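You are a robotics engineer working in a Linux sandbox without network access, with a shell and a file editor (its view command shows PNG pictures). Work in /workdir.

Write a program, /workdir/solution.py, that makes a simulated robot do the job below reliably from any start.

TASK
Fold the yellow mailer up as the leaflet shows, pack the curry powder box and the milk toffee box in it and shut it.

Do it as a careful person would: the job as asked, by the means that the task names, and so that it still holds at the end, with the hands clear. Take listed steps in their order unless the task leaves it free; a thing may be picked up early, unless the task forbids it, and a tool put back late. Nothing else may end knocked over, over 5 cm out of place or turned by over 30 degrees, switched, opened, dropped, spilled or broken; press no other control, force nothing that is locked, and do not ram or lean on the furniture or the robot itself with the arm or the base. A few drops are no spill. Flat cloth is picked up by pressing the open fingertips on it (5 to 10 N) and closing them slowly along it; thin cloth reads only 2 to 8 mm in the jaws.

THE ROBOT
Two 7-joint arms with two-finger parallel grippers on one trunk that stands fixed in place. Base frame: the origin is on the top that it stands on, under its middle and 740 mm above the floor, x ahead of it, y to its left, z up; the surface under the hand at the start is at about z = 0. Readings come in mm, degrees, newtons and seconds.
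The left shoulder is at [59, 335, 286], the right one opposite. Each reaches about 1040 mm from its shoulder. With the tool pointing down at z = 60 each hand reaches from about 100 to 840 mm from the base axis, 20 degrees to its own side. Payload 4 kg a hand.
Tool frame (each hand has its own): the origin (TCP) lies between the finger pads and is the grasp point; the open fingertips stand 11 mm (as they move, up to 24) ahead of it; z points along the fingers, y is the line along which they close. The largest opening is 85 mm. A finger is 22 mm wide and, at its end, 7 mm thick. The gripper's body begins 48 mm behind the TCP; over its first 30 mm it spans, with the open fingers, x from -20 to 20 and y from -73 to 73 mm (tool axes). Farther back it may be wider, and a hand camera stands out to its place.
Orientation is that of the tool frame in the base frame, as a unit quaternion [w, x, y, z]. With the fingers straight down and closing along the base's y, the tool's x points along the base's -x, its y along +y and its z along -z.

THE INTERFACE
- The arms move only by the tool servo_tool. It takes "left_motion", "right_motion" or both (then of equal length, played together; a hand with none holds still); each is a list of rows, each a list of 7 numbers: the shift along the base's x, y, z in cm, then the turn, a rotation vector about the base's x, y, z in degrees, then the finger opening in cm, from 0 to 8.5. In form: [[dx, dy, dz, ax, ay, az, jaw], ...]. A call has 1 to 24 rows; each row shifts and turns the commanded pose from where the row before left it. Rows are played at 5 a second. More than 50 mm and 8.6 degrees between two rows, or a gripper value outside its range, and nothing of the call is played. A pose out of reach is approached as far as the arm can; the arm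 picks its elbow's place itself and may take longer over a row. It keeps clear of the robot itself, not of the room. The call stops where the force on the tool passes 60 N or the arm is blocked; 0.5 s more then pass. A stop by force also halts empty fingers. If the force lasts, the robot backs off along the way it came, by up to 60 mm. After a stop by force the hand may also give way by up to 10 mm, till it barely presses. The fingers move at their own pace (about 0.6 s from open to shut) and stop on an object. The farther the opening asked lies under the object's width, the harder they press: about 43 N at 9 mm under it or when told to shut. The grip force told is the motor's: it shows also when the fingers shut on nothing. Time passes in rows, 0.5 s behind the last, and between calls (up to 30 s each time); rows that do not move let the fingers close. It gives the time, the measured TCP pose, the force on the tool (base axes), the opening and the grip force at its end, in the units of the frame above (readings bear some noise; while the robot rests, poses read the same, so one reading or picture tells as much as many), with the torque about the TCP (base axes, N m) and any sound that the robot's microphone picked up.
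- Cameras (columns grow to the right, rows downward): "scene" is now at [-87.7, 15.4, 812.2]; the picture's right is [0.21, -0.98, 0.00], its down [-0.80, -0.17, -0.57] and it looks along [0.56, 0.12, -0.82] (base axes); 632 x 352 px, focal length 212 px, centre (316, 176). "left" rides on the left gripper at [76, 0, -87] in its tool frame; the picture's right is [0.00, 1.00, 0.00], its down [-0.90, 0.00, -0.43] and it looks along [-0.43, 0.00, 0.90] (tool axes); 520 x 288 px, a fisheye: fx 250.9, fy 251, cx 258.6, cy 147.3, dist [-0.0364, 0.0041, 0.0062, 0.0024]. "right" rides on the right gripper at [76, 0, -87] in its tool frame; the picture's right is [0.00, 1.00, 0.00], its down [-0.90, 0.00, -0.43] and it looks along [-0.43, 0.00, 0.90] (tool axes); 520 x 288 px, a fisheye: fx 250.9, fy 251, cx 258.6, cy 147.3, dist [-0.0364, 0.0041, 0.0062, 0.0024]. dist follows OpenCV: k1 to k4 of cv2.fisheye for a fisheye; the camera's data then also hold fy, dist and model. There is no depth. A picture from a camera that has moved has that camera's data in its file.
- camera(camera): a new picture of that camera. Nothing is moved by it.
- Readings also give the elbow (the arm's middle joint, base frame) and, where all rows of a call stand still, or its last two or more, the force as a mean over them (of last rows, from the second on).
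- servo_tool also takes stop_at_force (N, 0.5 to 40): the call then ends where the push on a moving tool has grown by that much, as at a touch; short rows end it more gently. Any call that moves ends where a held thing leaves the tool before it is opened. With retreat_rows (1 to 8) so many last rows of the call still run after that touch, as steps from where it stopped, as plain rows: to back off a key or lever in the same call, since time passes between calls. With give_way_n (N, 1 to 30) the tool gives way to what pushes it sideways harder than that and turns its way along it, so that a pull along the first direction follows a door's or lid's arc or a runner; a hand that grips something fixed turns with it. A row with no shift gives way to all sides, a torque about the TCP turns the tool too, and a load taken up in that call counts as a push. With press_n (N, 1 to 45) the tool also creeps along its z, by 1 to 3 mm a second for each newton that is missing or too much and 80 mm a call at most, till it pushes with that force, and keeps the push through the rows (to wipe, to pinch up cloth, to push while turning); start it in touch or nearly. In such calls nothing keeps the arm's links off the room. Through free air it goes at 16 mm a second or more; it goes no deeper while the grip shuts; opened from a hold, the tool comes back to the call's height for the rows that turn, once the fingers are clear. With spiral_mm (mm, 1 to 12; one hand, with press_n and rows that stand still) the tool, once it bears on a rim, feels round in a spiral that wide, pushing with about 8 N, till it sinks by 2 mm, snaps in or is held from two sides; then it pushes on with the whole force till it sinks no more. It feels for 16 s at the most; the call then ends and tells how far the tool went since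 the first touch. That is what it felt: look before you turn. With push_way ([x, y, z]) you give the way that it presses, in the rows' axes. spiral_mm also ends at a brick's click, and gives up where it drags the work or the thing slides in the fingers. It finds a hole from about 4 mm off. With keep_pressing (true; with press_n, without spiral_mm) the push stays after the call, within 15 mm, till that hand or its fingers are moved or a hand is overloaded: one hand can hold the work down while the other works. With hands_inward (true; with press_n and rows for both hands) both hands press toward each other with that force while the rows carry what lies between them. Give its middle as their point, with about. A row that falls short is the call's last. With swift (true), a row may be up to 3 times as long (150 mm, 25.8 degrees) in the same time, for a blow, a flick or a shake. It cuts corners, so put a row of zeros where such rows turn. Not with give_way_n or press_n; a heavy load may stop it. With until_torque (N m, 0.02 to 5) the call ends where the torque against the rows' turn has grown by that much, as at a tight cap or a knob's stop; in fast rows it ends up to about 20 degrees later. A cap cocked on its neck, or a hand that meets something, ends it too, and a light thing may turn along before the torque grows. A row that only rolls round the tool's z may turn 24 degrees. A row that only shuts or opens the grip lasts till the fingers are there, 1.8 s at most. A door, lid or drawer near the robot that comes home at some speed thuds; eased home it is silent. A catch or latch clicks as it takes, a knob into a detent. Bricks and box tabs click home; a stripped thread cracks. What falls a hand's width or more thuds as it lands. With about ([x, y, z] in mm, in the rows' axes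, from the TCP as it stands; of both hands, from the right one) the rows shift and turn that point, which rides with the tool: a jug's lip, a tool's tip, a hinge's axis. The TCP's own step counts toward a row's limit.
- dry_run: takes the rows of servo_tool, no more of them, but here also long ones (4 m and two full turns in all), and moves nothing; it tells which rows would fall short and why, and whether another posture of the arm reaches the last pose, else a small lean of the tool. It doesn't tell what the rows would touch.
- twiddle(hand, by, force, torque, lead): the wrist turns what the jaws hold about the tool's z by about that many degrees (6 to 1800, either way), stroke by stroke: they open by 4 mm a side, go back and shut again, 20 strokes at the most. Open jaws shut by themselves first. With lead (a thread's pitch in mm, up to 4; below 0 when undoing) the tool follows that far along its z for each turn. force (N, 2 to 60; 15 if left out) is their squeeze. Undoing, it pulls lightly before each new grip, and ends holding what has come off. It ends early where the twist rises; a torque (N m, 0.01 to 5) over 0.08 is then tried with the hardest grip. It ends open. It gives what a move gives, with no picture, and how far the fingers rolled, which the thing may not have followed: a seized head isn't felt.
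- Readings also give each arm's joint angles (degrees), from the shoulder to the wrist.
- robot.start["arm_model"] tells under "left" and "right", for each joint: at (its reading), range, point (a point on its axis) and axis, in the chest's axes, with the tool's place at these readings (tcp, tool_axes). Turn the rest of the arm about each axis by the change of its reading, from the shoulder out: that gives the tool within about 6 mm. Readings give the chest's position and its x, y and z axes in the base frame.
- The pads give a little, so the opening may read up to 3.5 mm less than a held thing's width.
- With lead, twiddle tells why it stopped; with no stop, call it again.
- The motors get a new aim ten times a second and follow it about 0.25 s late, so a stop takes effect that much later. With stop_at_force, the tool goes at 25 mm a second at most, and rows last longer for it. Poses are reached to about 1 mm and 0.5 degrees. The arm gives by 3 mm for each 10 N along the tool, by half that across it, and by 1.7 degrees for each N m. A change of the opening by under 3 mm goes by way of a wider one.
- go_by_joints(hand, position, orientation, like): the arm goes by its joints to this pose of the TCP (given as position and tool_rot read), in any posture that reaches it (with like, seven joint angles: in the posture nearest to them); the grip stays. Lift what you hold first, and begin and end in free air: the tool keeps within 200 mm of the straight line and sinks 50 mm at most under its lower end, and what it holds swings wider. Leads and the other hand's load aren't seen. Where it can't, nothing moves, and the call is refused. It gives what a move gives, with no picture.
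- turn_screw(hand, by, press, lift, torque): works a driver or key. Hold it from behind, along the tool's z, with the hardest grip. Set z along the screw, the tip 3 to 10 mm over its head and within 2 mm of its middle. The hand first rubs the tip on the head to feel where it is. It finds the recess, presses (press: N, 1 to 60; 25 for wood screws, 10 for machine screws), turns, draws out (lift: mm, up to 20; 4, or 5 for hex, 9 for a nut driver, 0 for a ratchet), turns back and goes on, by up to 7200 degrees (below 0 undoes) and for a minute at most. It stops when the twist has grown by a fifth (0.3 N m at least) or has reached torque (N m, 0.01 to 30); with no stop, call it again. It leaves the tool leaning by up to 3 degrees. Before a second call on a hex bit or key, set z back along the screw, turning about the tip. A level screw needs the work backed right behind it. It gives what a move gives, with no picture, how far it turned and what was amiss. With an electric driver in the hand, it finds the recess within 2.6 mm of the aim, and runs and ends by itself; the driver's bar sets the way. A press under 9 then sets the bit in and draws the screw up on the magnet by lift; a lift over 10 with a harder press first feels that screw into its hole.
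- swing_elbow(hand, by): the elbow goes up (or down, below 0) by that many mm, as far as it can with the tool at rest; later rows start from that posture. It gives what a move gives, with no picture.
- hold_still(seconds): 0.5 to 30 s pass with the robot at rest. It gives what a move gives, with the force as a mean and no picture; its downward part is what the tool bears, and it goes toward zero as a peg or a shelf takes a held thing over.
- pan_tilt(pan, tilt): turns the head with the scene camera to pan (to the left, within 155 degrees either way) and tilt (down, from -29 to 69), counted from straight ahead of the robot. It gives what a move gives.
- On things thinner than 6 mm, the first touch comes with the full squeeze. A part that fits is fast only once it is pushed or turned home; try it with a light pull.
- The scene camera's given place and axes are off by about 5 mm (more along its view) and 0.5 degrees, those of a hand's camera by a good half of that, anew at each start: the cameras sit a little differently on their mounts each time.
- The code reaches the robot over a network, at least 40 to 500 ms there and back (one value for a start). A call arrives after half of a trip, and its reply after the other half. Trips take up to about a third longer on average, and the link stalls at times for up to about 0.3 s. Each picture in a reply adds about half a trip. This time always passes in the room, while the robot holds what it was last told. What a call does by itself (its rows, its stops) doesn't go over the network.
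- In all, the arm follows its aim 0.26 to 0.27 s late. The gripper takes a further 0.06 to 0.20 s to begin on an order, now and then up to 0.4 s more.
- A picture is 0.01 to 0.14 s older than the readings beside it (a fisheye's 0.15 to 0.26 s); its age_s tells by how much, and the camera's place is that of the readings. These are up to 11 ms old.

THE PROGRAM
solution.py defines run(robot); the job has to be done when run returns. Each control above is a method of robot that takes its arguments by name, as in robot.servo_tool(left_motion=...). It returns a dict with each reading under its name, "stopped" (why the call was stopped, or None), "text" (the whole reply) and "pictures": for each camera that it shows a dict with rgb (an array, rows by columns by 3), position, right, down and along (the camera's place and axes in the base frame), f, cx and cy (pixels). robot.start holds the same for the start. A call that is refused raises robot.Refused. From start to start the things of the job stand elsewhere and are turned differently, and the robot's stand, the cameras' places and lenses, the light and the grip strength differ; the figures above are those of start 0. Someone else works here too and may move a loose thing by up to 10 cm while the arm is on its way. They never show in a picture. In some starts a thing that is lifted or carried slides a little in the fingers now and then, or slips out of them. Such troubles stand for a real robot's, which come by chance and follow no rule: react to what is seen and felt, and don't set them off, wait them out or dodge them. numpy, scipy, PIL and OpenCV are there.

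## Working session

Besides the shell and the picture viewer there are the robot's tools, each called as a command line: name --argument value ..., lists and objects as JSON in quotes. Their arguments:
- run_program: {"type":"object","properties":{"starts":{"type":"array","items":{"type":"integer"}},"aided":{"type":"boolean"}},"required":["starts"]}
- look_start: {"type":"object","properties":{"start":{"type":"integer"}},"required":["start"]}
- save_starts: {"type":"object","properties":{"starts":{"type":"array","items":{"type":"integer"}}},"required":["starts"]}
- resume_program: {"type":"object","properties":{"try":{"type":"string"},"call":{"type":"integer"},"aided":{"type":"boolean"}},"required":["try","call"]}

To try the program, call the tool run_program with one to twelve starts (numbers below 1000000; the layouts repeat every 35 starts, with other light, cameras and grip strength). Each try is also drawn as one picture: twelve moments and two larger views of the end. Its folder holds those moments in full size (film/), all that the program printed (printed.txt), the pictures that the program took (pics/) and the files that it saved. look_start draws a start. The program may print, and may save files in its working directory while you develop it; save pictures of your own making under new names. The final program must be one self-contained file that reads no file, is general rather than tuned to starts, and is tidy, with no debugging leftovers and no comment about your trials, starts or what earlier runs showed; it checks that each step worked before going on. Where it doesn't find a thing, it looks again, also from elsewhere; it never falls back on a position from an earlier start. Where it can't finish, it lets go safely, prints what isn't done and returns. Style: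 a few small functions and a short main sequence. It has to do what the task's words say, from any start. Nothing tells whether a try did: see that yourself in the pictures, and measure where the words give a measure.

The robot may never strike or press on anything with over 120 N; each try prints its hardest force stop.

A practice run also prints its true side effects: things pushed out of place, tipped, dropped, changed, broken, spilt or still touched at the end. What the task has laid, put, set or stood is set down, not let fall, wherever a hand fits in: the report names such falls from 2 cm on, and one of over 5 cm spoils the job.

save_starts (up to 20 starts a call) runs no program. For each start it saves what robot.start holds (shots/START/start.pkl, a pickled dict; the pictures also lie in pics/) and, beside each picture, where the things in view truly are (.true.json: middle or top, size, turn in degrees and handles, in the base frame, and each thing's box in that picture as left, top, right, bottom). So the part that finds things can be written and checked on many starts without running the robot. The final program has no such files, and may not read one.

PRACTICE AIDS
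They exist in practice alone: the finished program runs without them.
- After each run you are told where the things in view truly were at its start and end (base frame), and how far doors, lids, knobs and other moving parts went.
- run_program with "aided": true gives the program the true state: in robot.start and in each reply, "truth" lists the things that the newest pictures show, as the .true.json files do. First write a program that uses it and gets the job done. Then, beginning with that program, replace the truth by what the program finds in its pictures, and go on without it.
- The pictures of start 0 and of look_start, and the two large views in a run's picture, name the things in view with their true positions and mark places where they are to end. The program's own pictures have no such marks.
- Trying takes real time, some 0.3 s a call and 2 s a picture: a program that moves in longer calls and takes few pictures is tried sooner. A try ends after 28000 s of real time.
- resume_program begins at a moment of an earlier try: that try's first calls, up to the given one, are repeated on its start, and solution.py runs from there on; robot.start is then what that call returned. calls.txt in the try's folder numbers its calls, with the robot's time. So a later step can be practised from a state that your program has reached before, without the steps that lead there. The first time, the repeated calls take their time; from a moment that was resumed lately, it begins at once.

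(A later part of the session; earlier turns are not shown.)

```bash
cd /workdir; nproc; wc -l src/p*.py; grep -n "^def \|^class \|    def " src/p[4-8]*.py | cut -c1-150
```

```text
2
   294 src/p1_model.py
   108 src/p2_room.py
   323 src/p3_see.py
   285 src/p4_hand.py
   206 src/p5_plan.py
   455 src/p6_steps.py
   408 src/p7_job.py
    16 src/p8_main.py
  2095 total
src/p4_hand.py:12:def room_slack(room, centres, berth, from_posts=4):
src/p4_hand.py:18:def clearance(room, hand, poses):
src/p4_hand.py:26:def find_route(hand, joints, ends, slacks, margin):
src/p4_hand.py:32:    def judge(vias):
src/p4_hand.py:59:def rows_through(path, step):
src/p4_hand.py:70:class Hand:
src/p4_hand.py:73:    def __init__(self, job, name):
src/p4_hand.py:82:    def other(self):
src/p4_hand.py:85:    def read(self, what):
src/p4_hand.py:88:    def measured(self):
src/p4_hand.py:92:    def pose(self):
src/p4_hand.py:95:    def force(self):
src/p4_hand.py:98:    def balls(self):
src/p4_hand.py:103:    def target(self):
src/p4_hand.py:109:    def move(self, *poses, step=40, **options):
src/p4_hand.py:139:    def push(self, poses, force, what, step=10):
src/p4_hand.py:146:    def give_up(self, pose, why):
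src/p4_hand.py:151:    def motion(self, rows):
src/p4_hand.py:157:    def shift(self, by, **options):
src/p4_hand.py:160:    def grip(self, jaw, rows=3, **options):
src/p4_hand.py:165:    def check_grip(self, what):
src/p4_hand.py:169:    def touch(self, depth, force=3):
src/p4_hand.py:172:    def press(self, force, jaw=None, rows=5, **options):
src/p4_hand.py:175:    def pin(self, force):
src/p4_hand.py:180:    def pin_again(self, stopped):
src/p4_hand.py:187:    def travel(self, goal):
src/p4_hand.py:192:    def go(self, goal):
src/p4_hand.py:196:    def try_to_go(self, goal):
src/p4_hand.py:209:    def route_slacks(self, ceiling, from_posts):
src/p4_hand.py:216:        def slacks(centres):
src/p4_hand.py:229:    def follow(self, postures, jaw):
src/p4_hand.py:239:    def swing(self, postures):
src/p4_hand.py:253:    def by_joints(self, pose, joints):
src/p4_hand.py:266:    def park(self):
src/p4_hand.py:275:    def let_go(self):
src/p5_plan.py:17:def shortage(slack):
src/p5_plan.py:21:def mirrored(poses, s):
src/p5_plan.py:26:class Stroke:
src/p5_plan.py:29:    def __init__(self, ways, cost, avoid=None, presses=False):
src/p5_plan.py:38:    def own_cost(self, room, hand, place):
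src/p5_plan.py:46:    def best(self, room, hand, place, others):
src/p5_plan.py:54:    def reach_cost(self, hand, places):
src/p5_plan.py:63:def backed(poses, by):
src/p5_plan.py:68:def stroke(s, poses, turns=(0,), give=(0, 0), approach=0, **options):
src/p5_plan.py:81:def arrange(room, scenes, worker, place, limit=np.inf):
src/p5_plan.py:99:def card_slack(room, places, points):
src/p5_plan.py:110:def mover(folds, turning=False):
src/p5_plan.py:123:def spread_costs(room, place, folds):
src/p5_plan.py:144:def find_path(room, start, goal, folds):
src/p5_plan.py:157:def close_to(places, place, distance, angle):
src/p5_plan.py:161:def dislike(places, failed_at):
src/p5_plan.py:165:def find_station(room, place, folds, layouts, hands, failed_at):
src/p5_plan.py:185:def better_station(room, best, places, travel, wanted, layouts, hands):
src/p6_steps.py:7:def swept(folds, *changes):
src/p6_steps.py:11:def with_jaw(pose, jaw):
src/p6_steps.py:17:def behind_wall(angle, toward):
src/p6_steps.py:23:def base_hold(s, folds, x, y=-8, *changes):
src/p6_steps.py:28:def hold_down(hand, hold):
src/p6_steps.py:40:def pinch_front(hand, pose):
src/p6_steps.py:50:def pry(hand, start, outward, force, radius, height):
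src/p6_steps.py:77:def front_layout(s, folds):
src/p6_steps.py:87:def fold_front(job, s, hand, hold, edge, push):
src/p6_steps.py:98:def lid_layout(s, folds):
src/p6_steps.py:106:def lift_lid(job, s, hand, hold, edge, pull):
src/p6_steps.py:128:def back_layout(s, folds):
src/p6_steps.py:137:def fold_back(job, s, hand, hold, push):
src/p6_steps.py:146:def ear_layout(ear, folds):
src/p6_steps.py:163:def fold_ear(job, ear, hand, hold, push):
src/p6_steps.py:172:def on_flap(outer, inner):
src/p6_steps.py:179:def side_layout(s, folds):
src/p6_steps.py:187:def raise_side(job, s, hand, hold, edge, lift):
src/p6_steps.py:202:def straddling(x, z, jaw, lean):
src/p6_steps.py:208:def locked(folds, s):
src/p6_steps.py:212:def roll_layout(s, folds):
src/p6_steps.py:230:def ear_grip(s, folds, wall):
src/p6_steps.py:241:def stand_wall(hand, grip):
src/p6_steps.py:248:def brace(job, hand, back_grip, front_grip):
src/p6_steps.py:262:def roll_side(job, s, hand, hold, over, lock, front_grip=None):
src/p6_steps.py:290:def on_panel(folds, name, x, y, z=0):
src/p6_steps.py:296:def lid_rise(folds):
src/p6_steps.py:301:def front_hold(s, folds):
src/p6_steps.py:308:def hold_box(job, hand, hold):
src/p6_steps.py:316:def wing_layout(s, folds):
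src/p6_steps.py:326:def bend_wing(job, s, hand, hold, push):
src/p6_steps.py:336:def tuck_scene(s, folds, states):
src/p6_steps.py:338:    def pinch(lid, tuck, grip):
src/p6_steps.py:351:def swing_lid(job, s, hand, hold, bend):
src/p6_steps.py:362:def lean_layout(s, folds):
src/p6_steps.py:368:def tuck_layout(s, folds):
src/p6_steps.py:373:def bend_tuck(job, s, hand, hold, bend):
src/p6_steps.py:378:def over_ridge(back, rise, tuck, on_lid, on_tuck, loose=0):
src/p6_steps.py:392:def shut_layout(s, folds):
src/p6_steps.py:405:def nudge_goods(hand, poses):
src/p6_steps.py:417:def shut_lid(job, s, hand, stop, close, press, nudge=None):
src/p6_steps.py:436:def press_stroke(s):
src/p6_steps.py:441:def press_layout(s, folds):
src/p6_steps.py:445:def press_lid(job, s, hand, press):
src/p7_job.py:8:def round_good(place):
src/p7_job.py:13:def pick_stroke(good, place, card, upright):
src/p7_job.py:25:def best_pick(job, good, place, upright=False, hands=HANDS):
src/p7_job.py:33:def holds_good(hand, good):
src/p7_job.py:37:def pick_up(job, good, upright=False):
src/p7_job.py:62:def release(hand, good, depth):
src/p7_job.py:69:def check_held(job, hand, good):
src/p7_job.py:78:def free_spots(job, hand, good, pose, zone):
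src/p7_job.py:101:def put_aside(job, good, zone):
src/p7_job.py:116:def pack_layout(good, folds):
src/p7_job.py:122:def lower_into_box(hand, floor):
src/p7_job.py:133:def pack_good(job, good, hand, place):
src/p7_job.py:157:def steps_to_do(folds, goods):
src/p7_job.py:159:    def wall_down(wall):
src/p7_job.py:182:class Job:
src/p7_job.py:185:    def __init__(self, robot):
src/p7_job.py:193:    def picture(self, camera):
src/p7_job.py:200:    def look_round(self):
src/p7_job.py:207:    def nearest_hand(self):
src/p7_job.py:210:    def survey(self):
src/p7_job.py:223:    def hunt(self, good, pictures):
src/p7_job.py:238:    def find_good(self, good, hand):
src/p7_job.py:248:    def view(self, hand, unlike=(), height=195):
src/p7_job.py:268:    def look(self, hand):
src/p7_job.py:293:    def park(self):
src/p7_job.py:297:    def drag(self, hand, hold, start, goal):
src/p7_job.py:306:    def slide(self, path):
src/p7_job.py:328:    def clear_goods(self, zone):
src/p7_job.py:333:    def workers(self, step):
src/p7_job.py:342:    def settle(self, step, failed_at):
src/p7_job.py:348:        def judge(place):
src/p7_job.py:365:    def let_go(self):
src/p7_job.py:372:    def put_back(self, hand):
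src/p7_job.py:380:    def attempt(self, step, failed_at):
src/p7_job.py:399:    def work(self):
src/p8_main.py:3:def run(robot):
```

View /workdir/runs/092_start93/film.png

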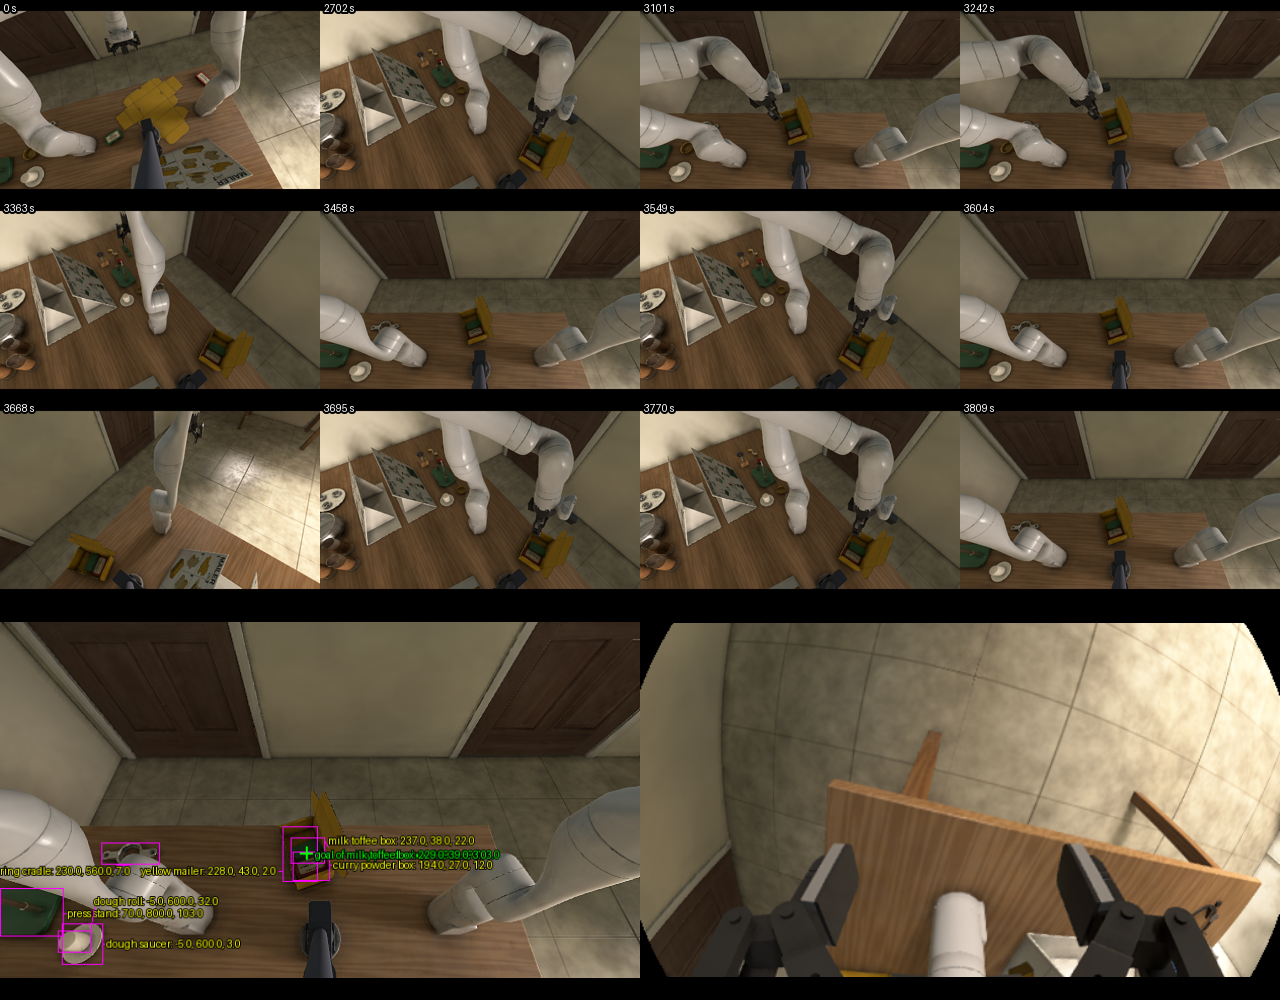

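View /workdir/runs/092_start102/film.png

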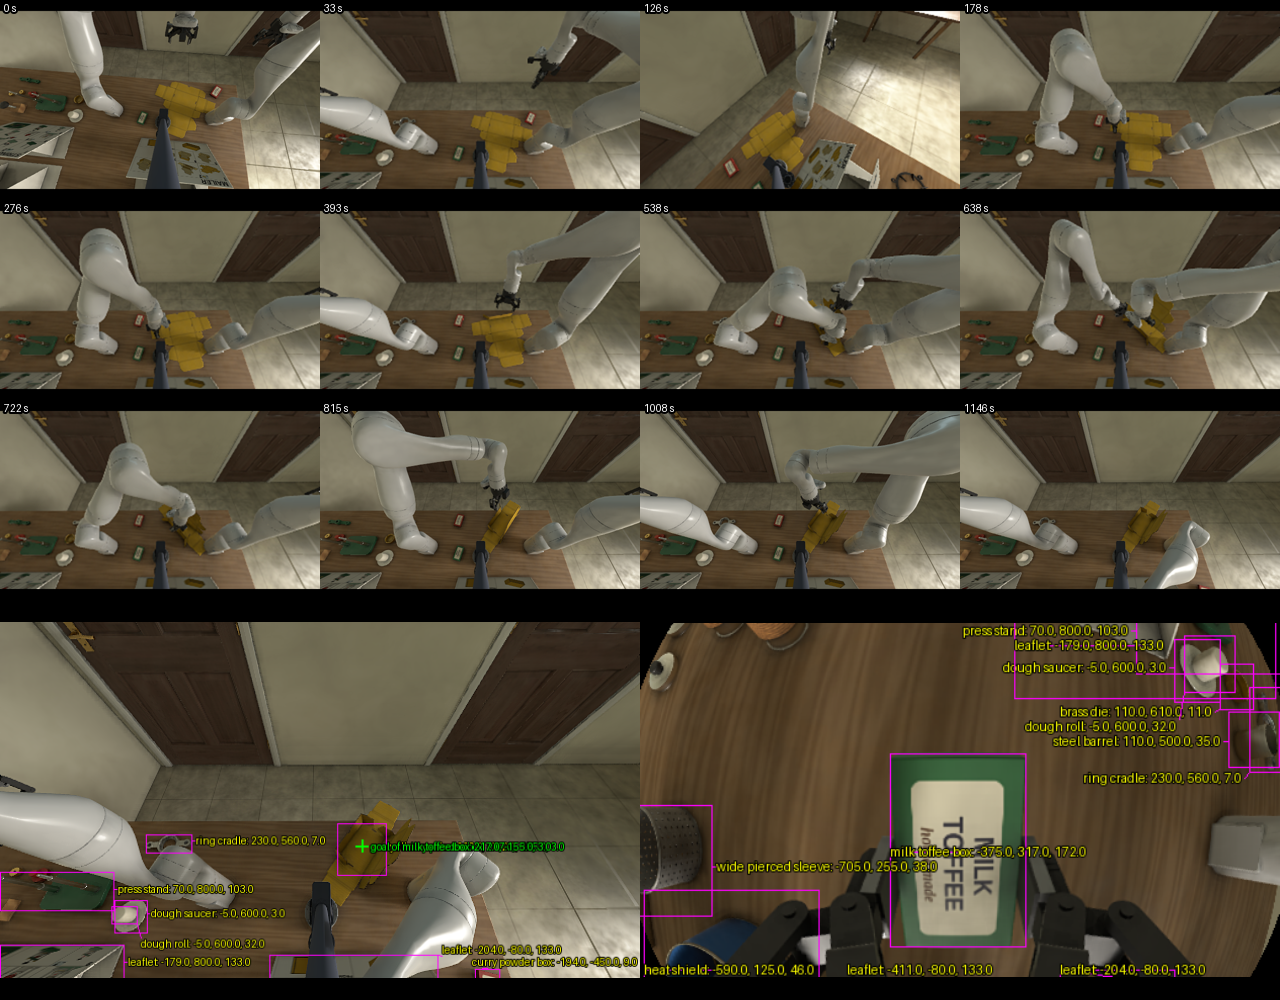

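```bash
cd /workdir; cat src/p7*.py src/p8*.py
```

```text
# ---------------------------------------------------------------- the goods

CONTENTS = np.array([(x, y, 8, 20) for x in range(-60, 61, 24) for y in (-26, 0, 26)])  # as balls


def round_good(place):
    """Points that cover a good lying at place."""
    return placed(place, [(x, y, 0) for x in (-44, 0, 44) for y in (-26, 26)])


def pick_stroke(good, place, card, upright):
    """The ways to take a good lying at place, in the base frame; askew or leaning ones cost more."""
    options = [(turned, askew, lean, aside) for turned in (0, 180)
               for askew in ((0,) if upright else range(-24, 25, 8))
               for lean in ((0,) if upright else range(-50, 51, 10)) for aside in ((0,) if upright else (-6, 0, 6))]
    poses = [at(0, 0, 2 + 5 * upright + abs(lean) / 6 + abs(aside) / 2, *spun(vec(lean, aside), askew),
                turned + askew, good.width) for turned, askew, lean, aside in options]
    ways = [[with_jaw(pose, 85), with_jaw(pose, 85) + 70 * UP] for pose in poses]
    cost = [askew ** 2 / 3 + lean ** 2 / 15 + aside ** 2 * 3 for _, askew, lean, aside in options]
    return Stroke(placed(place, ways), cost, card)


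def best_pick(job, good, place, upright=False, hands=HANDS):
    """The cost, the hand and the pose, in the base frame, of the best way to take a good lying at place."""
    ways = pick_stroke(good, place, placed(job.place, card_balls(job.folds)), upright)
    options = [(ways.best(job.room, hand, ORIGIN, PARKED[OTHER[hand]]), hand) for hand in hands]
    (cost, _, way, _), hand = min(options, key=lambda option: option[0][0])
    return cost, job.hands[hand], with_jaw(way[0], good.width)


def holds_good(hand, good):
    return abs(hand.read('opening') - good.width) < 6


def pick_up(job, good, upright=False):
    """Take a good and lift it just off the table. Gives the hand and its pose, in the base frame, at the grasp."""
    for _ in range(5):
        cost, hand, pose = best_pick(job, good, job.goods[good], upright)
        if cost > TOO_TIGHT:
            raise Trouble(f'the {good.name} is out of reach')
        hand.travel(placed(inverse(job.place), with_jaw(pose, 85) + 70 * UP))
        if job.find_good(good, hand) > 15:
            continue
        pose = best_pick(job, good, job.goods[good], upright, [hand.name])[2]
        local = placed(inverse(job.place), pose)
        hand.travel(with_jaw(local, 85) + 30 * UP)
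        hand.move(with_jaw(local, 85), step=10, stop_at_force=10)
        if hand.pose()[2] < with_jaw(local, 85)[2] + 3:
            hand.grip(good.width - 12, 5)
            hand.shift(12 * Z)
            if holds_good(hand, good):
                hand.loaded = True
                return hand, pose
            hand.touch(12)
            hand.grip(85)
        hand.shift(50 * Z)
    raise Trouble(f'the {good.name} could not be picked up')


def release(hand, good, depth):
    """Open the fingers a little and draw them up."""
    hand.grip(good.width + 7, 4)
    hand.loaded = False
    hand.shift(depth * Z)


def check_held(job, hand, good):
    if not holds_good(hand, good):
        hand.loaded = False
        job.goods[good] = hand.measured()[[0, 1, 5]]
        hand.shift(40 * Z)
        job.find_good(good, hand)
        raise Trouble(f'the {good.name} slipped out of the fingers')


def free_spots(job, hand, good, pose, zone):
    """A few base frame poses in which the hand can set a good down clear of the zone, the card and other goods."""
    room, spots = job.room, GROUND[::3, ::3].reshape(-1, 3)
    spots = spots[np.minimum(lookup(room.inside, spots), lookup(room.from_footprints, spots)) > 65]
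    others = [round_good(place) for other, place in job.goods.items() if other != good]
    taken = np.concatenate([zone, placed(job.place, card_rim(job.folds)), *others])
    apart = cKDTree(taken[:, :2]).query(spots[:, :2])[0]
    turned = placed(np.arange(-180, 180, 30)[:, None] * Z, with_jaw(pose, 85) * (0, 0, 1, 1, 1, 1, 1))
    there = turned[:, None] + np.pad(spots, ((0, 0), (0, 4)))
    upright = [there * (1, 1, 1, 0, 0, 1, 1) + at(0, 0, 0, camera=camera) for camera in (0, 180)]
    cost = norm(spots[:, :2] - pose[:2]) / 3 + np.maximum(0, 150 - spots[:, 0]) / 2 + np.maximum(0, norm(spots) - 680)
    cost += np.maximum(0, 170 - apart) + shortage(apart - 85)
    cost = cost + np.abs(wrap(turned[:, 5:6] - pose[5])) / 6 + shortage(clearance(room, hand.name, there)[1] - 15)
    cost += shortage(np.max([clearance(room, name, poses)[1] for name in HANDS for poses in upright], 0) - 15)
    card = placed(job.place, card_balls(job.folds))
    for _ in range(4):
        few = np.argsort(cost.ravel())[:200]
        ways = Stroke(there.reshape(-1, 1, 7)[few] + [70 * UP, 0 * UP], cost.ravel()[few], card)
        best = ways.best(room, hand.name, ORIGIN, PARKED[hand.other.name])[2][1]
        yield with_jaw(best, good.width)
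        cost += 500 * (norm(spots[:, :2] - best[:2]) < 120)


def put_aside(job, good, zone):
    """Move a good to a spot clear of the zone, where a hand can take it straight from above."""
    hand, pose = pick_up(job, good)
    for there in free_spots(job, hand, good, pose, zone):
        if hand.try_to_go(np.r_[there[:6], hand.jaw] + 25 * UP):
            break
        hand.shift(max(0, 75 - hand.pose()[2]) * Z)
    else:
        raise Trouble(f'there is no free place for the {good.name}')
    check_held(job, hand, good)
    hand.touch(31, 4)
    job.goods[good] = there[[0, 1, 5]]
    release(hand, good, 45)


def pack_layout(good, folds):
    """The goods lie side by side, clear of where the wings come down; the hand leans to keep off the side wall."""
    lower = stroke(good.side, [at(35, 1, z, -15, 0, 270, good.width) for z in (92, 16)])
    return [Scene(None, [lower])], swept(folds)


def lower_into_box(hand, floor):
    """Lower a held good to the floor; where one end meets a wall, try again to either side."""
    for aside in (-3.5, 7, -10.5, 14, -17.5, 21, -10.5):
        hand.touch(hand.pose()[2] - floor + 6, 3)
        if hand.pose()[2] < floor + 12:
            return True
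        hand.shift(8 * Z)
        hand.shift(aside * Y)
    return False


def pack_good(job, good, hand, place):
    """Set a good down across the box and against its back, so that the tuck flap finds room."""
    hand = pick_up(job, good, upright=True)[0]
    hand.travel(np.r_[place[0, :6], hand.jaw])
    check_held(job, hand, good)
    if not lower_into_box(hand, place[1, 2]):
        raise Trouble(f'the {good.name} did not go into the box')
    hand.move(hand.target() + at(0, 0, 1.5), hand.target() + at(0, 6, 1.5), step=3)
    job.goods[good] = hand.measured()[[0, 1, 5]]
    release(hand, good, 85)
    job.view(hand)
    job.find_good(good, hand)
    if (np.abs(placed(inverse(job.place), job.goods[good])[:2]) > (65, 20)).any():
        raise Trouble(f'the {good.name} is not in the box')
    del job.goods[good]
    job.packed = True


# ---------------------------------------------------------------- the job

Step = namedtuple('Step', 'name layout act parts')
EARS = [(name, s) for name in ('front ear', 'back ear') for s in SIDES]


def steps_to_do(folds, goods):
    """The steps of the leaflet that are still to do, in their order, each with the parts that need it."""
    def wall_down(wall):
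        return folds[wall] < 55 and max(folds[f'{wall} ear', s] for s in SIDES) < 45

    loose, rise = [s for s in SIDES if not locked(folds, s)], lid_rise(folds)
    ears = [ear for ear in EARS if folds[ear] < 70 and folds['outer', ear[1]] < 15]
    wings = [s for s in SIDES if folds['wing', s] < 86 and rise > 65]
    overhangs = 65 < rise < (91.5 if len(wings) == 2 else 87 if wings else 0)
    steps = (
        Step('folding the front wall', front_layout, fold_front, SIDES if wall_down('front') else ()),
        Step('lifting the lid', lid_layout, lift_lid, SIDES if folds['back'] < 22 else ()),
        Step('folding the back wall', back_layout, fold_back, SIDES if wall_down('back') else ()),
        Step('folding an ear', ear_layout, fold_ear, ears),
        Step('locking a side', roll_layout, roll_side, [s for s in loose if folds['outer', s] >= 15]),
        Step('raising a side', side_layout, raise_side, loose),
        Step('leaning the lid back', lean_layout, swing_lid, SIDES if overhangs else ()),
        Step('packing', pack_layout, pack_good, list(goods)[:1]),
        Step('bending a wing', wing_layout, bend_wing, wings),
        Step('bending the tuck flap', tuck_layout, bend_tuck, SIDES if folds['tuck'] < 35 and rise > 65 else ()),
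        Step('shutting the lid', shut_layout, shut_lid, [1] if rise > 25 else ()),
        Step('pressing the lid home', press_layout, press_lid, [1] if rise > 6 or folds['back'] < 86 else ()))
    return [step for step in steps if step.parts]


class Job:
    """The robot, and what is known of the room, the mailer and the goods."""

    def __init__(self, robot):
        self.robot, self.reading = robot, robot.start
        self.place, self.folds, self.goods = ORIGIN, dict.fromkeys(CREASES, 0.0), dict.fromkeys(GOODS)
        self.packed = False  # something lies in the box
        everywhere = np.ones(GROUND.shape[:2], bool)
        self.room = Room(everywhere, TALL * everywhere)
        self.hands, self.eyes = {name: Hand(self, name) for name in HANDS}, Eyes()

    def picture(self, camera):
        taken = with_colours(self.robot.camera(camera=camera)['pictures'][camera], camera)
        balls = [hand.balls() for hand in self.hands.values()]
        if self.packed:
            balls.append(placed(self.place, CONTENTS))
        return with_robot(mounted(taken, self.eyes.mounts), np.concatenate(balls))

    def look_round(self):
        pictures = []
        for pan in (-55, 55, 0):
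            self.robot.pan_tilt(pan=pan, tilt=58)
            pictures.append(self.picture('scene'))
        return pictures + [self.picture(hand) for hand in HANDS]

    def nearest_hand(self):
        return min(self.hands.values(), key=lambda hand: norm(SHOULDER[hand.name][:2] - self.place[:2]))

    def survey(self):
        """Map the room and find the mailer and the goods."""
        pictures = [self.picture('scene')]
        self.park()
        pictures += self.look_round()
        self.place = search(pictures, np.zeros(3 + len(CREASES)), 2000)[:3]
        self.room = map_room(pictures, placed(self.place, card_points(self.folds)))
        self.look(self.nearest_hand())
        pictures = [mounted(picture, self.eyes.mounts) for picture in pictures]
        self.goods = {good: self.hunt(good, pictures) for good in GOODS}
        own = [placed(self.place, card_points(self.folds)), *map(round_good, self.goods.values())]
        self.room = map_room(pictures, np.concatenate(own))

    def hunt(self, good, pictures):
        """Find a good anywhere on the table; if the pictures don't show it, look again with the arms elsewhere."""
        bearings = []
        for hand in (None, *self.hands.values(), *self.hands.values()):
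            if hand:
                self.view(hand, bearings, 270)
                bearings.append(hand.pose()[5])
                pictures = self.look_round()
            scores, places = map(np.array, zip(*(locate_good(good, picture, vec(400, 0), 800) for picture in pictures)))
            scores *= lookup(self.room.inside, places) > -20
            votes = (norm(places[:, None, :2] - places[:, :2]) < 50) @ scores ** 2 + scores / 100
            if votes.max() > 0.25:
                return places[votes.argmax()]
        raise Trouble(f'the {good.name} was not found')

    def find_good(self, good, hand):
        """Look for a good with a hand's camera, else all round. Gives how far it is from where it was thought to be."""
        expected = self.goods[good]
        score, self.goods[good] = locate_good(good, self.picture(hand.name), expected, 250)
        if score > 0.5:
            return norm(self.goods[good][:2] - expected[:2])
        self.park()
        self.goods[good] = self.hunt(good, self.look_round())
        return np.inf

    def view(self, hand, unlike=(), height=195):
        """Bring a hand's camera over the mailer, if possible at another bearing than these."""
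        if not hand.other.busy:  # the mailer may have shifted, so stay above all of it
            height = max(height, card_rim(self.folds)[:, 2].max() + 22)
        ways = stroke(1, [at(0, 0, 0, 0, -15, jaw=85)], ANY_WAY, (40, 30))
        x, _, z = tool_axes(ways.ways[:, 0])
        poses = ways.ways[:, 0] + np.pad(vec(0, 10, 20) + (height - 20) * z / z[:, 2:], ((0, 0), (0, 4)))
        cost = ways.cost + view_cost(self.folds, poses[:, :3] + 76 * x - 98 * z)
        cost += sum(4 * np.maximum(0, 110 - np.abs(wrap(poses[:, 5] - other))) for other in unlike)
        if not hand.other.busy:
            hand.other.park()
        views = Stroke(poses[:, None], cost, card_balls(self.folds))
        for _ in range(4):
            pose = views.best(self.room, hand.name, self.place, hand.other.balls())[2][0]
            if hand.try_to_go(placed(self.place, pose)):
                return
            views.cost += 1000 * (np.abs(wrap(poses[:, 5] - pose[5])) < 1)
            views.cost += 1000 * (norm(poses[:, 3:5] - pose[3:5]) < 15)
        raise Trouble(f'the {hand.name} hand found no way to a view')

    def look(self, hand):
        """See where the mailer lies and how it is folded. Doubts and surprises call for more views."""
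        expected, pictures, bearings = np.r_[self.place, list(self.folds.values())], [], []
        least = 1 if hand.other.busy else 3 if hand.name not in self.eyes.tried else 1 + (self.folds['front'] > 10)
        for count in range(1, 6):
            self.view(hand, bearings)
            bearings.append(hand.pose()[5])
            pictures += [self.picture(camera) for camera in (hand.name, 'scene')[:1 if pictures else 2]]
            if count < least:
                continue
            fit = self.eyes.find(pictures, expected, thorough=not hand.other.busy)
            surprise = np.abs(fit.state - expected)[3:].max() > 20
            if fit.share() > GOOD_SHARE - 0.04 * (count - 1) - 0.1 * hand.other.busy and not (surprise and count == 1):
                break
            if fit.share() > 0.4:
                self.place = fit.state[:3]
            else:
                pictures = []
        else:
            raise Trouble('the mailer was not recognised')
        self.eyes.learn(fit)
        self.eyes.tried |= {hand.name} if count >= 3 else set()
        self.place, self.folds = fit.state[:3], dict(zip(CREASES, fit.state[3:]))
        return norm(fit.state[:2] - expected[:2]) + 2 * abs(fit.state[2] - expected[2])

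    def park(self):
        for hand in self.hands.values():
            hand.park()

    def drag(self, hand, hold, start, goal):
        """Drag the flat blank under two fingertips."""
        start, goal = placed(inverse(self.place), placed([start, goal], hold))
        lead = (goal - start) * FLAT_SLIP / 2
        hand.travel(start - lead + 14 * UP)
        hand.touch(30)
        hand.press(12, rows=2)
        hand.move(goal + lead + (hand.pose()[2] - goal[2]) * UP, step=10, press_n=12, push_way=DOWN)

    def slide(self, path):
        """Move the mailer along the first part of path, as far as one hold allows."""
        flat, turning = self.folds['front'] <= 50, abs(path[1, 2] - path[0, 2]) > 4
        holds = mover(self.folds, turning)
        if flat:
            path = path[:max(2, (np.abs(path[:5, 2] - path[0, 2]).cumsum() < 9).sum())]
        lead = (path - path[0]) * FLAT_SLIP / 2 * flat
        cost = np.max([[[holds.own_cost(self.room, hand, place)[0] for place in places] for hand in HANDS]
                       for places in (path[0] - lead, path + lead)], 0)
        cost = np.maximum.accumulate(cost, 1)[:, 1:] - 100 * np.arange(len(path) - 1)[:, None]
        index, last, way = np.unravel_index(cost.argmin(), cost.shape)
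        hand, hold, path = self.hands[HANDS[index]], holds.ways[way, 0], path[:last + 2]
        if flat:
            self.drag(hand, hold, path[0], path[-1])
        else:
            pinch_front(hand, hold)
            hand.move(*placed(inverse(self.place), placed(path[1:], hold)), step=5 if self.packed else 20)
            hand.grip(50)
        self.place, hand.busy = path[-1], False
        hand.shift(50 * Z)
        self.look(hand)

    def clear_goods(self, zone):
        for good, place in list(self.goods.items()):
            if norm(zone[:, :2] - place[:2]).min() < 80:
                put_aside(self, good, zone)

    def workers(self, step):
        """The hands that may do a step. A good to be packed is first brought to where one can take it from above."""
        if step.act is not pack_good:
            return HANDS
        good = step.parts[0]
        if best_pick(self, good, self.goods[good], upright=True)[0] > 200:
            put_aside(self, good, placed(self.place, card_rim(self.folds)))
        return [best_pick(self, good, self.goods[good], upright=True)[1].name]

    def settle(self, step, failed_at):
        """Bring the mailer to where a part of the step can be worked on. Gives that part, the hand and its poses."""
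        layouts = {part: step.layout(part, self.folds) for part in step.parts}
        _, goal, part, worker = find_station(self.room, self.place, self.folds, layouts, self.workers(step), failed_at)
        points = layouts[part][1]

        def judge(place):
            cost, ways = arrange(self.room, step.layout(part, self.folds)[0], worker, place)
            return cost + shortage(card_slack(self.room, place[None], points)[0]), ways

        best, ways = judge(goal)
        needed = placed(goal, np.r_[points, np.concatenate(ways)[:, :3]])
        for _ in range(25):
            off = norm(goal[:2] - self.place[:2]) + 2 * abs(wrap(goal[2] - self.place[2]))
            cost, ways = judge(self.place)
            if off < 15 or off < 45 and cost < best + MOVE_COST:
                self.clear_goods(needed)
                return part, self.hands[worker], ways
            path, rim = find_path(self.room, self.place, goal, self.folds), card_rim(self.folds)
            self.clear_goods(np.concatenate([needed, *(placed(place, rim[rim[:, 2] < 30]) for place in path)]))
            self.slide(path)
        raise Trouble('the mailer would not move to where there is room')

    def let_go(self):
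        """Take the hands off the card; a good that is still held is set down beside the box."""
        for hand in self.hands.values():
            if hand.loaded:
                self.put_back(hand)
            hand.let_go()

    def put_back(self, hand):
        good = min(self.goods, key=lambda good: abs(good.width - hand.read('opening')))
        pose = best_pick(self, good, self.goods[good], hands=[hand.name])[2]
        hand.shift(max(0, 90 - hand.pose()[2]) * Z)
        hand.go(np.r_[pose[:6], hand.jaw] + 30 * UP)
        hand.touch(36, 4)
        release(hand, good, 45)

    def attempt(self, step, failed_at):
        """Do a step on one of its parts, and look at the outcome."""
        print(f"{self.reading['time']:.0f} s: {step.name}")
        hand = self.nearest_hand()
        try:
            part, hand, ways = self.settle(step, failed_at)
            if hand.name not in self.eyes.tried:
                self.look(hand)
            step.act(self, part, hand, *ways)
        except (Trouble, self.robot.Refused) as trouble:
            print(f'    {trouble}')
        for viewer in (hand, hand.other, hand):
            try:
                self.let_go()
                return self.look(viewer)
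            except (Trouble, self.robot.Refused) as trouble:
                print(f'    afterwards {trouble}')
        raise Trouble('the mailer is lost from view')

    def work(self):
        """Go through the steps; one that is not seen to have worked is done again, if need be at another place."""
        failed_at = {}
        while steps := steps_to_do(self.folds, self.goods):
            step = steps[0]
            failures = failed_at.setdefault((step.name, *step.parts), [])
            if len(failures) == 5:
                raise Trouble(f'{step.name} did not work')
            self.attempt(step, failures)
            failures.append(self.place)


def run(robot):
    job = Job(robot)
    try:
        job.survey()
        job.work()
        print('The mailer is packed and shut. Its back wall and lid are folded by',
              f"{job.folds['back']:.0f} and {job.folds['lid']:.0f} degrees.")
    except (Trouble, robot.Refused) as trouble:
        print(f'Stopped: {trouble}. Not done:', ', '.join(step.name for step in steps_to_do(job.folds, job.goods)))
    try:
        job.let_go()
        job.park()
    except (Trouble, robot.Refused) as trouble:
        print('The hands are not parked:', trouble)
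```

```bash
cd /workdir; cat src/p4_hand.py; awk '$2>1015' runs/092_start102/calls.txt | tr '\n' ';' | cut -c1-2500; echo; awk '$2>2110 && $2<2200' runs/092_start93/calls.txt | tr '\n' ';' | cut -c1-2500; ls runs/092_start102/pics/*.png | sed 's#.*/##' | sort -n | tail -8; ls v | head -80
```

```text
# ---------------------------------------------------------------- moving a hand

# The margin wanted, the height to carry a good under, and the room to leave to the posts, which the robot also checks.
ROUTE_TRIES = ((20, 150, 10), (25, 330, 10), (35, 330, 10), (22, None, 10), (50, None, 10),
               (24, 330, -15), (65, None, -15))
LONGEST_SWING = vec(70, 30, 70, 50, 70, 70, 400)  # of each joint in one call
NEAR_POST = 35


def room_slack(room, centres, berth, from_posts=4):
    """The room that an arm's balls have left to the things about and to the table."""
    free = np.minimum(lookup(room.from_things, centres) - berth, lookup(room.from_posts, centres) - from_posts) - RADII
    return np.minimum(free[..., :-1].min(-1), (centres[..., 2:, 2] - RADII[2:]).min(-1) + 5)


def clearance(room, hand, poses):
    """The balls of an arm in these base frame poses, the room left to its joints and to things, its wrist's angles."""
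    centres, slack, angles = arm_balls(hand, poses)
    for wrist in room.unreached[hand]:
        slack = np.minimum(slack, norm(centres[..., ON_HAND - 1, :] - wrist) - 30)
    return centres, np.minimum(slack, room_slack(room, centres, 4 + ELBOW_DRIFT)), angles


def find_route(hand, joints, ends, slacks, margin):
    """Four postures that lead from joints, at the first of two poses, to the other, and how much room they lack."""
    goal = posture(hand, ends[1:])[0]
    steps = np.sin(np.linspace(0, np.pi / 2, 16))[:, None] ** 2
    jaws = np.repeat(ends[[0, 1, 1], 6], len(steps))[:, None]

    def judge(vias):
        knots = np.insert(vias, (0, 2), (joints, goal), axis=1)
        legs = np.diff(knots, axis=1)
        way = (knots[:, :3, None] + legs[:, :, None] * steps).reshape(len(vias), -1, 7)
        centres = balls_on(hand, *limbs(hand, way), jaws)
        tips, slack = centres[..., :2, :].mean(-2), slacks(centres)
        wanted = np.minimum(*[slack[:, :1, i, None] + norm(tips - tips[0, i]) / 4 for i in (0, -1)]).clip(max=margin)
        length = 6 * np.abs(legs).max(-1).sum(-1) + norm(np.diff(tips, axis=1)).sum(-1) / 2
        return knots, (np.maximum(0, wanted - slack) ** 2).sum((0, 2)), length, (wanted.clip(max=0) - slack).max((0, 2))

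    lifted = np.repeat(ends[None], 7, 0)
    lifted[..., 2] = np.maximum(lifted[..., 2], vec(0, 45, 110, 170, 240, 310, 380)[:, None])
    lifted = posture(hand, lifted.reshape(-1, 7)).reshape(-1, 2, 7)
    lifted = (joints, goal) + wrap(lifted - (joints, goal))
    vias = np.concatenate([lifted + t * (lifted[:, ::-1] - lifted) for t in (0, 0.15, 0.33)])
    random = np.random.default_rng(margin)
    for spread in (1, 1, 0.7, 0.5, 0.3, 1, 0.6, 0.3, 0.2, 0):
        knots, tight, length, shortfall = judge(vias.clip(*JOINT_RANGE))
        order = np.argsort(tight + length)[:6]
        if tight[order[0]] < 60:
            break
        noise = random.normal(size=(90, 2, 7)) * vec(14, 12, 0, 16, 10, 10, 25) * spread
        noise[..., 5] -= noise[..., 1] + noise[..., 3]
        vias = np.r_[knots[order, 1:3], np.tile(knots[order, 1:3], (15, 1, 1)) + noise]
    return knots[order[0]], shortfall[order[0]]


def rows_through(path, step):
    """Poses along the path no farther apart than step, each with an opening and the index of its leg."""
    rows = []
    for index, (a, b) in enumerate(zip(path, path[1:])):
        d = b - a
        shift = norm(d[:3]) + abs(tip_ahead(b[6]) - tip_ahead(a[6]))
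        count = int(max(shift / step, (norm(d[3:5]) + abs(d[5])) / min(8, step))) + 1
        rows += [(a + d * i / count, b[6], index) for i in range(1, count + 1)]
    return rows


class Hand:
    """One arm. Poses and forces go in and out in the mailer's frame."""

    def __init__(self, job, name):
        self.job, self.name = job, name
        self.jaw = min(85, self.read('opening'))
        self.aim = self.measured()
        self.busy = False  # it holds the mailer
        self.pin_force = 0  # and presses it down so hard
        self.loaded = False  # it carries a good

    @property
    def other(self):
        return self.job.hands[OTHER[self.name]]

    def read(self, what):
        return np.array(self.job.reading[f'{self.name}_{what}'], float)

    def measured(self):
        w, *axis = self.read('tool_rot')
        return pose_of(self.read('position'), Rotation.from_quat([*axis, w]).as_matrix(), self.jaw)

    def pose(self):
        return placed(inverse(self.job.place), self.measured())

    def force(self):
        return placed((0, 0, -self.job.place[2]), self.read('ft_force'))

    def balls(self):
        tcp, R = tcp_of(self.measured())
        wrist = tcp - WRIST_TO_TCP * R[:, 2]
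        return np.c_[balls_on(self.name, self.read('elbow'), wrist, R.T, self.read('opening')), RADII]

    def target(self):
        """The pose that the hand was last told; a free hand is simply taken to be there."""
        if norm(self.force()) < 2.5:
            self.aim = self.measured()
        return placed(inverse(self.job.place), self.aim)

    def move(self, *poses, step=40, **options):
        """Go through the poses in rows of at most step. Tells whether a touch that was asked for ended the move."""
        path = placed(self.job.place, np.array([self.target(), *poses]))
        path[1:, 5] += 360 * np.round((path[0, 5] - path[1, 5]) / 360)
        rows, overloads, shortfalls = rows_through(path, step), 0, 0
        while rows:
            self.job.reading = reading = self.job.robot.servo_tool(**self.motion(rows[:24]), **options)
            stopped = reading['stopped'] or ''
            short = re.search(r'row (\d+): ([^;]*); short by ([\d.]+) mm and ([\d.]+)', reading['text'])
            last = short or re.search(r'row (\d+)', stopped)
            done = int(last[1]) if last else min(24, len(rows))
            reached, self.jaw, _ = rows[done - 1]
            self.aim = self.measured() if stopped or short or options else reached
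            shortfalls += bool(short)
            if short and (shortfalls > 6 or max(float(short[3]), float(short[4])) > 5):
                raise self.give_up(reached, short[2])
            if overloads < 2 and self.other.pin_again(stopped):
                done, overloads = max(0, done - 2), overloads + 1
            elif stopped and 'left the tool' not in stopped:
                if 'stop_at_force' in options:
                    return True
                raise Trouble(f'the {self.name} arm was {stopped}')
            rows = rows[done:]
            if rows and (stopped or short or options):
                rest = path[rows[0][2] + 1:]
                rest[:, 5] += 360 * np.round((self.aim[5] - rows[0][0][5]) / 360)
                path = np.r_[[self.aim], rest]
                rows = rows_through(path, step)
        return False

    def push(self, poses, force, what, step=10):
        """Go from the first of the poses through the others; if that takes more than force, come back the same way."""
        if self.move(*poses[1:], step=step, stop_at_force=force):
            nearest = norm(poses[:, :3] - self.pose()[:3]).argmin()
            self.move(*poses[max(0, nearest - 1)::-1], step=step)
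            raise Trouble(f'{what} jammed')

    def give_up(self, pose, why):
        """Note a base frame pose that the arm can't get to, so that later plans avoid it."""
        self.job.room.unreached[self.name].append(arm_balls(self.name, pose)[0][ON_HAND - 1])
        return Trouble(f'the {self.name} hand fell short: {why}')

    def motion(self, rows):
        frames = [tcp_of(pose) for pose in (self.aim, *(row[0] for row in rows))]
        return {f'{self.name}_motion': [
            np.r_[(q - p) / 10, Rotation.from_matrix(S @ R.T).as_rotvec(degrees=True), row[1] / 10].tolist()
            for (p, R), (q, S), row in zip(frames, frames[1:], rows)]}

    def shift(self, by, **options):
        return self.move(self.target() + np.r_[by, 0, 0, 0, 0], **options)

    def grip(self, jaw, rows=3, **options):
        """Change the opening with the hand standing still."""
        tcp, R = tcp_of(self.target())
        self.move(*[pose_of(tcp, R, jaw)] * rows, **options)

    def check_grip(self, what):
        if self.read('opening') < 2:
            raise Trouble(f'the fingers missed {what}')

    def touch(self, depth, force=3):
        return self.shift(-depth * Z, step=5, stop_at_force=force)

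    def press(self, force, jaw=None, rows=5, **options):
        self.grip(self.jaw if jaw is None else jaw, rows, press_n=force, push_way=DOWN, **options)

    def pin(self, force):
        """Press down and stay so while the other hand works."""
        self.press(force, keep_pressing=True)
        self.busy, self.pin_force = True, force

    def pin_again(self, stopped):
        """Take up the pressing anew if it is this hand's overload that has stopped a move."""
        if self.pin_force and f'({self.name} hand)' in stopped:
            self.pin(self.pin_force)
            return True
        return False

    def travel(self, goal):
        if not self.other.busy:
            self.other.park()
        self.go(placed(self.job.place, goal))

    def go(self, goal):
        if not self.try_to_go(goal):
            raise self.give_up(goal, 'there is no free way')

    def try_to_go(self, goal):
        """Go to a base frame pose through free air, round the card, the other arm and the things in the room."""
        for margin, ceiling, from_posts in ROUTE_TRIES:
            postures, shortfall = find_route(self.name, self.read('joint angles'), np.array([self.measured(), goal]),
                                             self.route_slacks(ceiling, from_posts), margin)
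            try:
                if shortfall < 8:
                    self.follow(postures, goal[6])
                    return True
            except self.job.robot.Refused:
                continue
        return False

    def route_slacks(self, ceiling, from_posts):
        """What tells the room left on a route. With a ceiling, a good is carried under it and over bare table."""
        room, folds, other = self.job.room, self.job.folds, self.other.balls()
        swayed = [card_balls({**folds, 'back': folds['back'] + sway}, LID) for sway in (-7, 7) if folds['back'] > 20]
        card = cKDTree(placed(self.job.place, np.concatenate([card_balls(folds), *swayed])[:, :3]))
        radii = np.r_[RADII[:2] + (35 if self.loaded else 6), RADII[2:]]

        def slacks(centres):
            tips = centres[..., :2, :].mean(-2)
            from_card = card.query(centres[..., :ON_HAND, :], distance_upper_bound=130)[0] - radii[:ON_HAND]
            kinds = [room_slack(room, centres, 25, from_posts), tips[..., 2] - 35, from_card.min(-1).clip(max=99),
                     gap(centres[..., :-1, :], radii[:-1], other) - ARM_MARGIN]
            if self.loaded:
                kinds += [lookup(field, tips) - 55 for field in (room.from_things, room.from_posts)]
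            if self.loaded and ceiling:
                kinds += [lookup(room.inside, tips) - 40, lookup(room.from_footprints, tips) - 30,
                          ceiling - tips[..., 2]]
            return np.array(kinds)
        return slacks

    def follow(self, postures, jaw):
        """Go through the postures in short swings. The fingers open or shut after the first leg."""
        for leg, (start, end) in enumerate(zip(postures, postures[1:])):
            if leg == 1 and abs(jaw - self.jaw) > 1:
                self.grip(jaw, 1)
            count = int(np.ceil((np.abs(end - start) / LONGEST_SWING).max() - 0.03))
            knots = np.linspace(start, end, max(count, leg == 2) + 1)
            for a, b in zip(knots, knots[1:]):
                self.swing(np.linspace(a, b, 10))

    def swing(self, postures):
        """Go straight through the postures; near a post by rows, as the robot might pick a way round of its own."""
        elbows, wrists, axes = limbs(self.name, postures)
        poses = np.array([pose_of(wrist + WRIST_TO_TCP * R[2], R.T, self.jaw) for wrist, R in zip(wrists, axes)])
        centres = balls_on(self.name, elbows, wrists, axes, poses[:, 6:])
        if (lookup(self.job.room.from_posts, centres) - RADII)[:, :ON_HAND].min() > NEAR_POST:
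            self.by_joints(poses[-1], postures[-1])
            return
        poses[:, 5] = np.unwrap(poses[:, 5], period=360)
        self.move(*placed(inverse(self.job.place), poses[1:]))
        if np.abs(self.read('joint angles') - postures[-1]).max() > 8:  # the elbow has strayed
            with contextlib.suppress(self.job.robot.Refused):
                self.by_joints(poses[-1], postures[-1])

    def by_joints(self, pose, joints):
        tcp, R = tcp_of(pose)
        orientation = np.roll(Rotation.from_matrix(R).as_quat(), 1)
        for _ in range(3):
            self.job.reading = self.job.robot.go_by_joints(
                hand=self.name, position=tcp.tolist(), orientation=orientation.tolist(), like=joints.tolist())
            self.aim, stopped = self.measured(), self.job.reading['stopped']
            if not stopped:
                return
            if 'left the tool' not in stopped and not self.other.pin_again(stopped):
                break
        raise Trouble(f'the {self.name} arm was {stopped}')

    def park(self):
        """Go home; where the other hand is in the way, that goes first."""
        if norm(self.measured()[:3] - home(self.name)[:3]) > 20:
            try:
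                self.go(home(self.name))
            except Trouble:
                self.other.go(home(self.other.name))
                self.go(home(self.name))

    def let_go(self):
        """Open the fingers if they hold something, and lift them clear."""
        if self.read('opening') > self.jaw + 1.5 or 2 < self.jaw < 22:
            self.grip(min(85, self.read('opening') + 24))
        if self.busy or self.pose()[2] < 70:
            try:
                self.shift(6 * Z)
                self.shift(max(20, 85 - self.pose()[2]) * Z)
            except Trouble:
                self.by_joints(self.measured() + 60 * UP, self.read('joint angles').clip(*JOINT_RANGE))
        self.busy, self.pin_force, self.loaded = False, 0, False
507 1016.6 s go_by_joints;508 1020.9 s go_by_joints;509 1021.0 s camera;510 1027.0 s go_by_joints;511 1029.0 s go_by_joints;512 1030.2 s go_by_joints;513 1030.3 s camera;514 1031.5 s go_by_joints;515 1032.4 s go_by_joints;516 1033.3 s go_by_joints;517 1035.2 s servo_tool;518 1037.2 s servo_tool;519 1038.0 s servo_tool;520 1041.2 s go_by_joints;521 1043.3 s go_by_joints;522 1046.8 s go_by_joints;523 1050.1 s go_by_joints;524 1053.5 s go_by_joints;525 1056.8 s go_by_joints;526 1058.8 s servo_tool;527 1060.7 s servo_tool;528 1061.7 s servo_tool;529 1064.4 s go_by_joints;530 1066.9 s go_by_joints;531 1067.9 s servo_tool;532 1070.5 s go_by_joints;533 1073.1 s go_by_joints;534 1075.7 s go_by_joints;535 1078.1 s servo_tool;536 1079.7 s go_by_joints;537 1079.8 s camera;538 1082.5 s servo_tool;539 1085.1 s servo_tool;540 1086.8 s servo_tool;541 1088.9 s servo_tool;542 1089.7 s servo_tool;543 1096.0 s servo_tool;544 1098.2 s go_by_joints;545 1101.7 s go_by_joints;546 1105.0 s go_by_joints;547 1109.0 s go_by_joints;548 1110.8 s go_by_joints;549 1113.2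 s go_by_joints;550 1115.1 s go_by_joints;551 1116.3 s go_by_joints;552 1118.4 s go_by_joints;553 1119.4 s servo_tool;554 1120.4 s go_by_joints;555 1121.4 s go_by_joints;556 1123.6 s go_by_joints;557 1125.3 s go_by_joints;558 1127.1 s go_by_joints;559 1128.8 s servo_tool;560 1131.4 s servo_tool;561 1134.1 s servo_tool;562 1135.0 s servo_tool;563 1138.7 s servo_tool;564 1142.3 s servo_tool;565 1146.0 s servo_tool;

907 2111.4 s go_by_joints;908 2114.1 s servo_tool;909 2114.5 s camera;910 2118.5 s servo_tool;911 2122.9 s go_by_joints;912 2126.9 s go_by_joints;913 2129.2 s go_by_joints;914 2132.4 s go_by_joints;915 2135.5 s go_by_joints;916 2138.8 s go_by_joints;917 2139.2 s camera;918 2141.1 s go_by_joints;919 2142.3 s go_by_joints;920 2144.5 s servo_tool;921 2147.0 s servo_tool;922 2148.2 s servo_tool;923 2152.4 s go_by_joints;924 2156.7 s go_by_joints;925 2160.8 s go_by_joints;926 2164.9 s go_by_joints;927 2167.7 s go_by_joints;928 2169.0 s go_by_joints;929 2170.3 s servo_tool;930 2170.9 s camera;931 2173.3 s go_by_joints;932 2175.1 s servo_tool;933 2178.4 s go_by_joints;934 2181.7 s go_by_joints;935 2185.0 s go_by_joints;936 2186.1 s go_by_joints;937 2188.3 s pan_tilt;938 2188.8 s camera;939 2191.8 s pan_tilt;940 2192.2 s camera;941 2194.6 s pan_tilt;942 2195.1 s camera;943 2195.7 s camera;944 2196.3 s camera;
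514_left.png
526_right.png
527_scene.png
545_right.png
546_scene.png
550_right.png
554_right.png
579_right.png
a.png
b.png
b1.png
c.py
c23.py
cal.pkl
cal.py
cal2.py
e1.py
e1.txt
e2.py
e2.txt
e3.py
e4.py
e5.py
e6.py
e90.py
e91.py
e92.py
e93.py
eg.py
es.py
ev.py
fake.py
g.py
g1.py
g2.py
g3.py
gl.py
lf.png
lf.py
lk.png
lk.py
log.txt
looks.py
m.png
m1.png
m2.png
mont.py
np_.py
o1.txt
o2.txt
pl.py
pl0.txt
pl24.txt
pr.py
rm.png
rm.py
rm2.py
ro.py
room.py
room0.pkl
room19.pkl
room24.pkl
room25.pkl
rt.py
rt2.py
rt3.py
solution_089.py
st.py
sub.py
sv.png
sv.py
t1.py
t2.py
t3.py
t5.py
t6.py
t7.py
t8.py
tail.py
tk.py
tl.py
wings.py
wood.py
wood2.py
```

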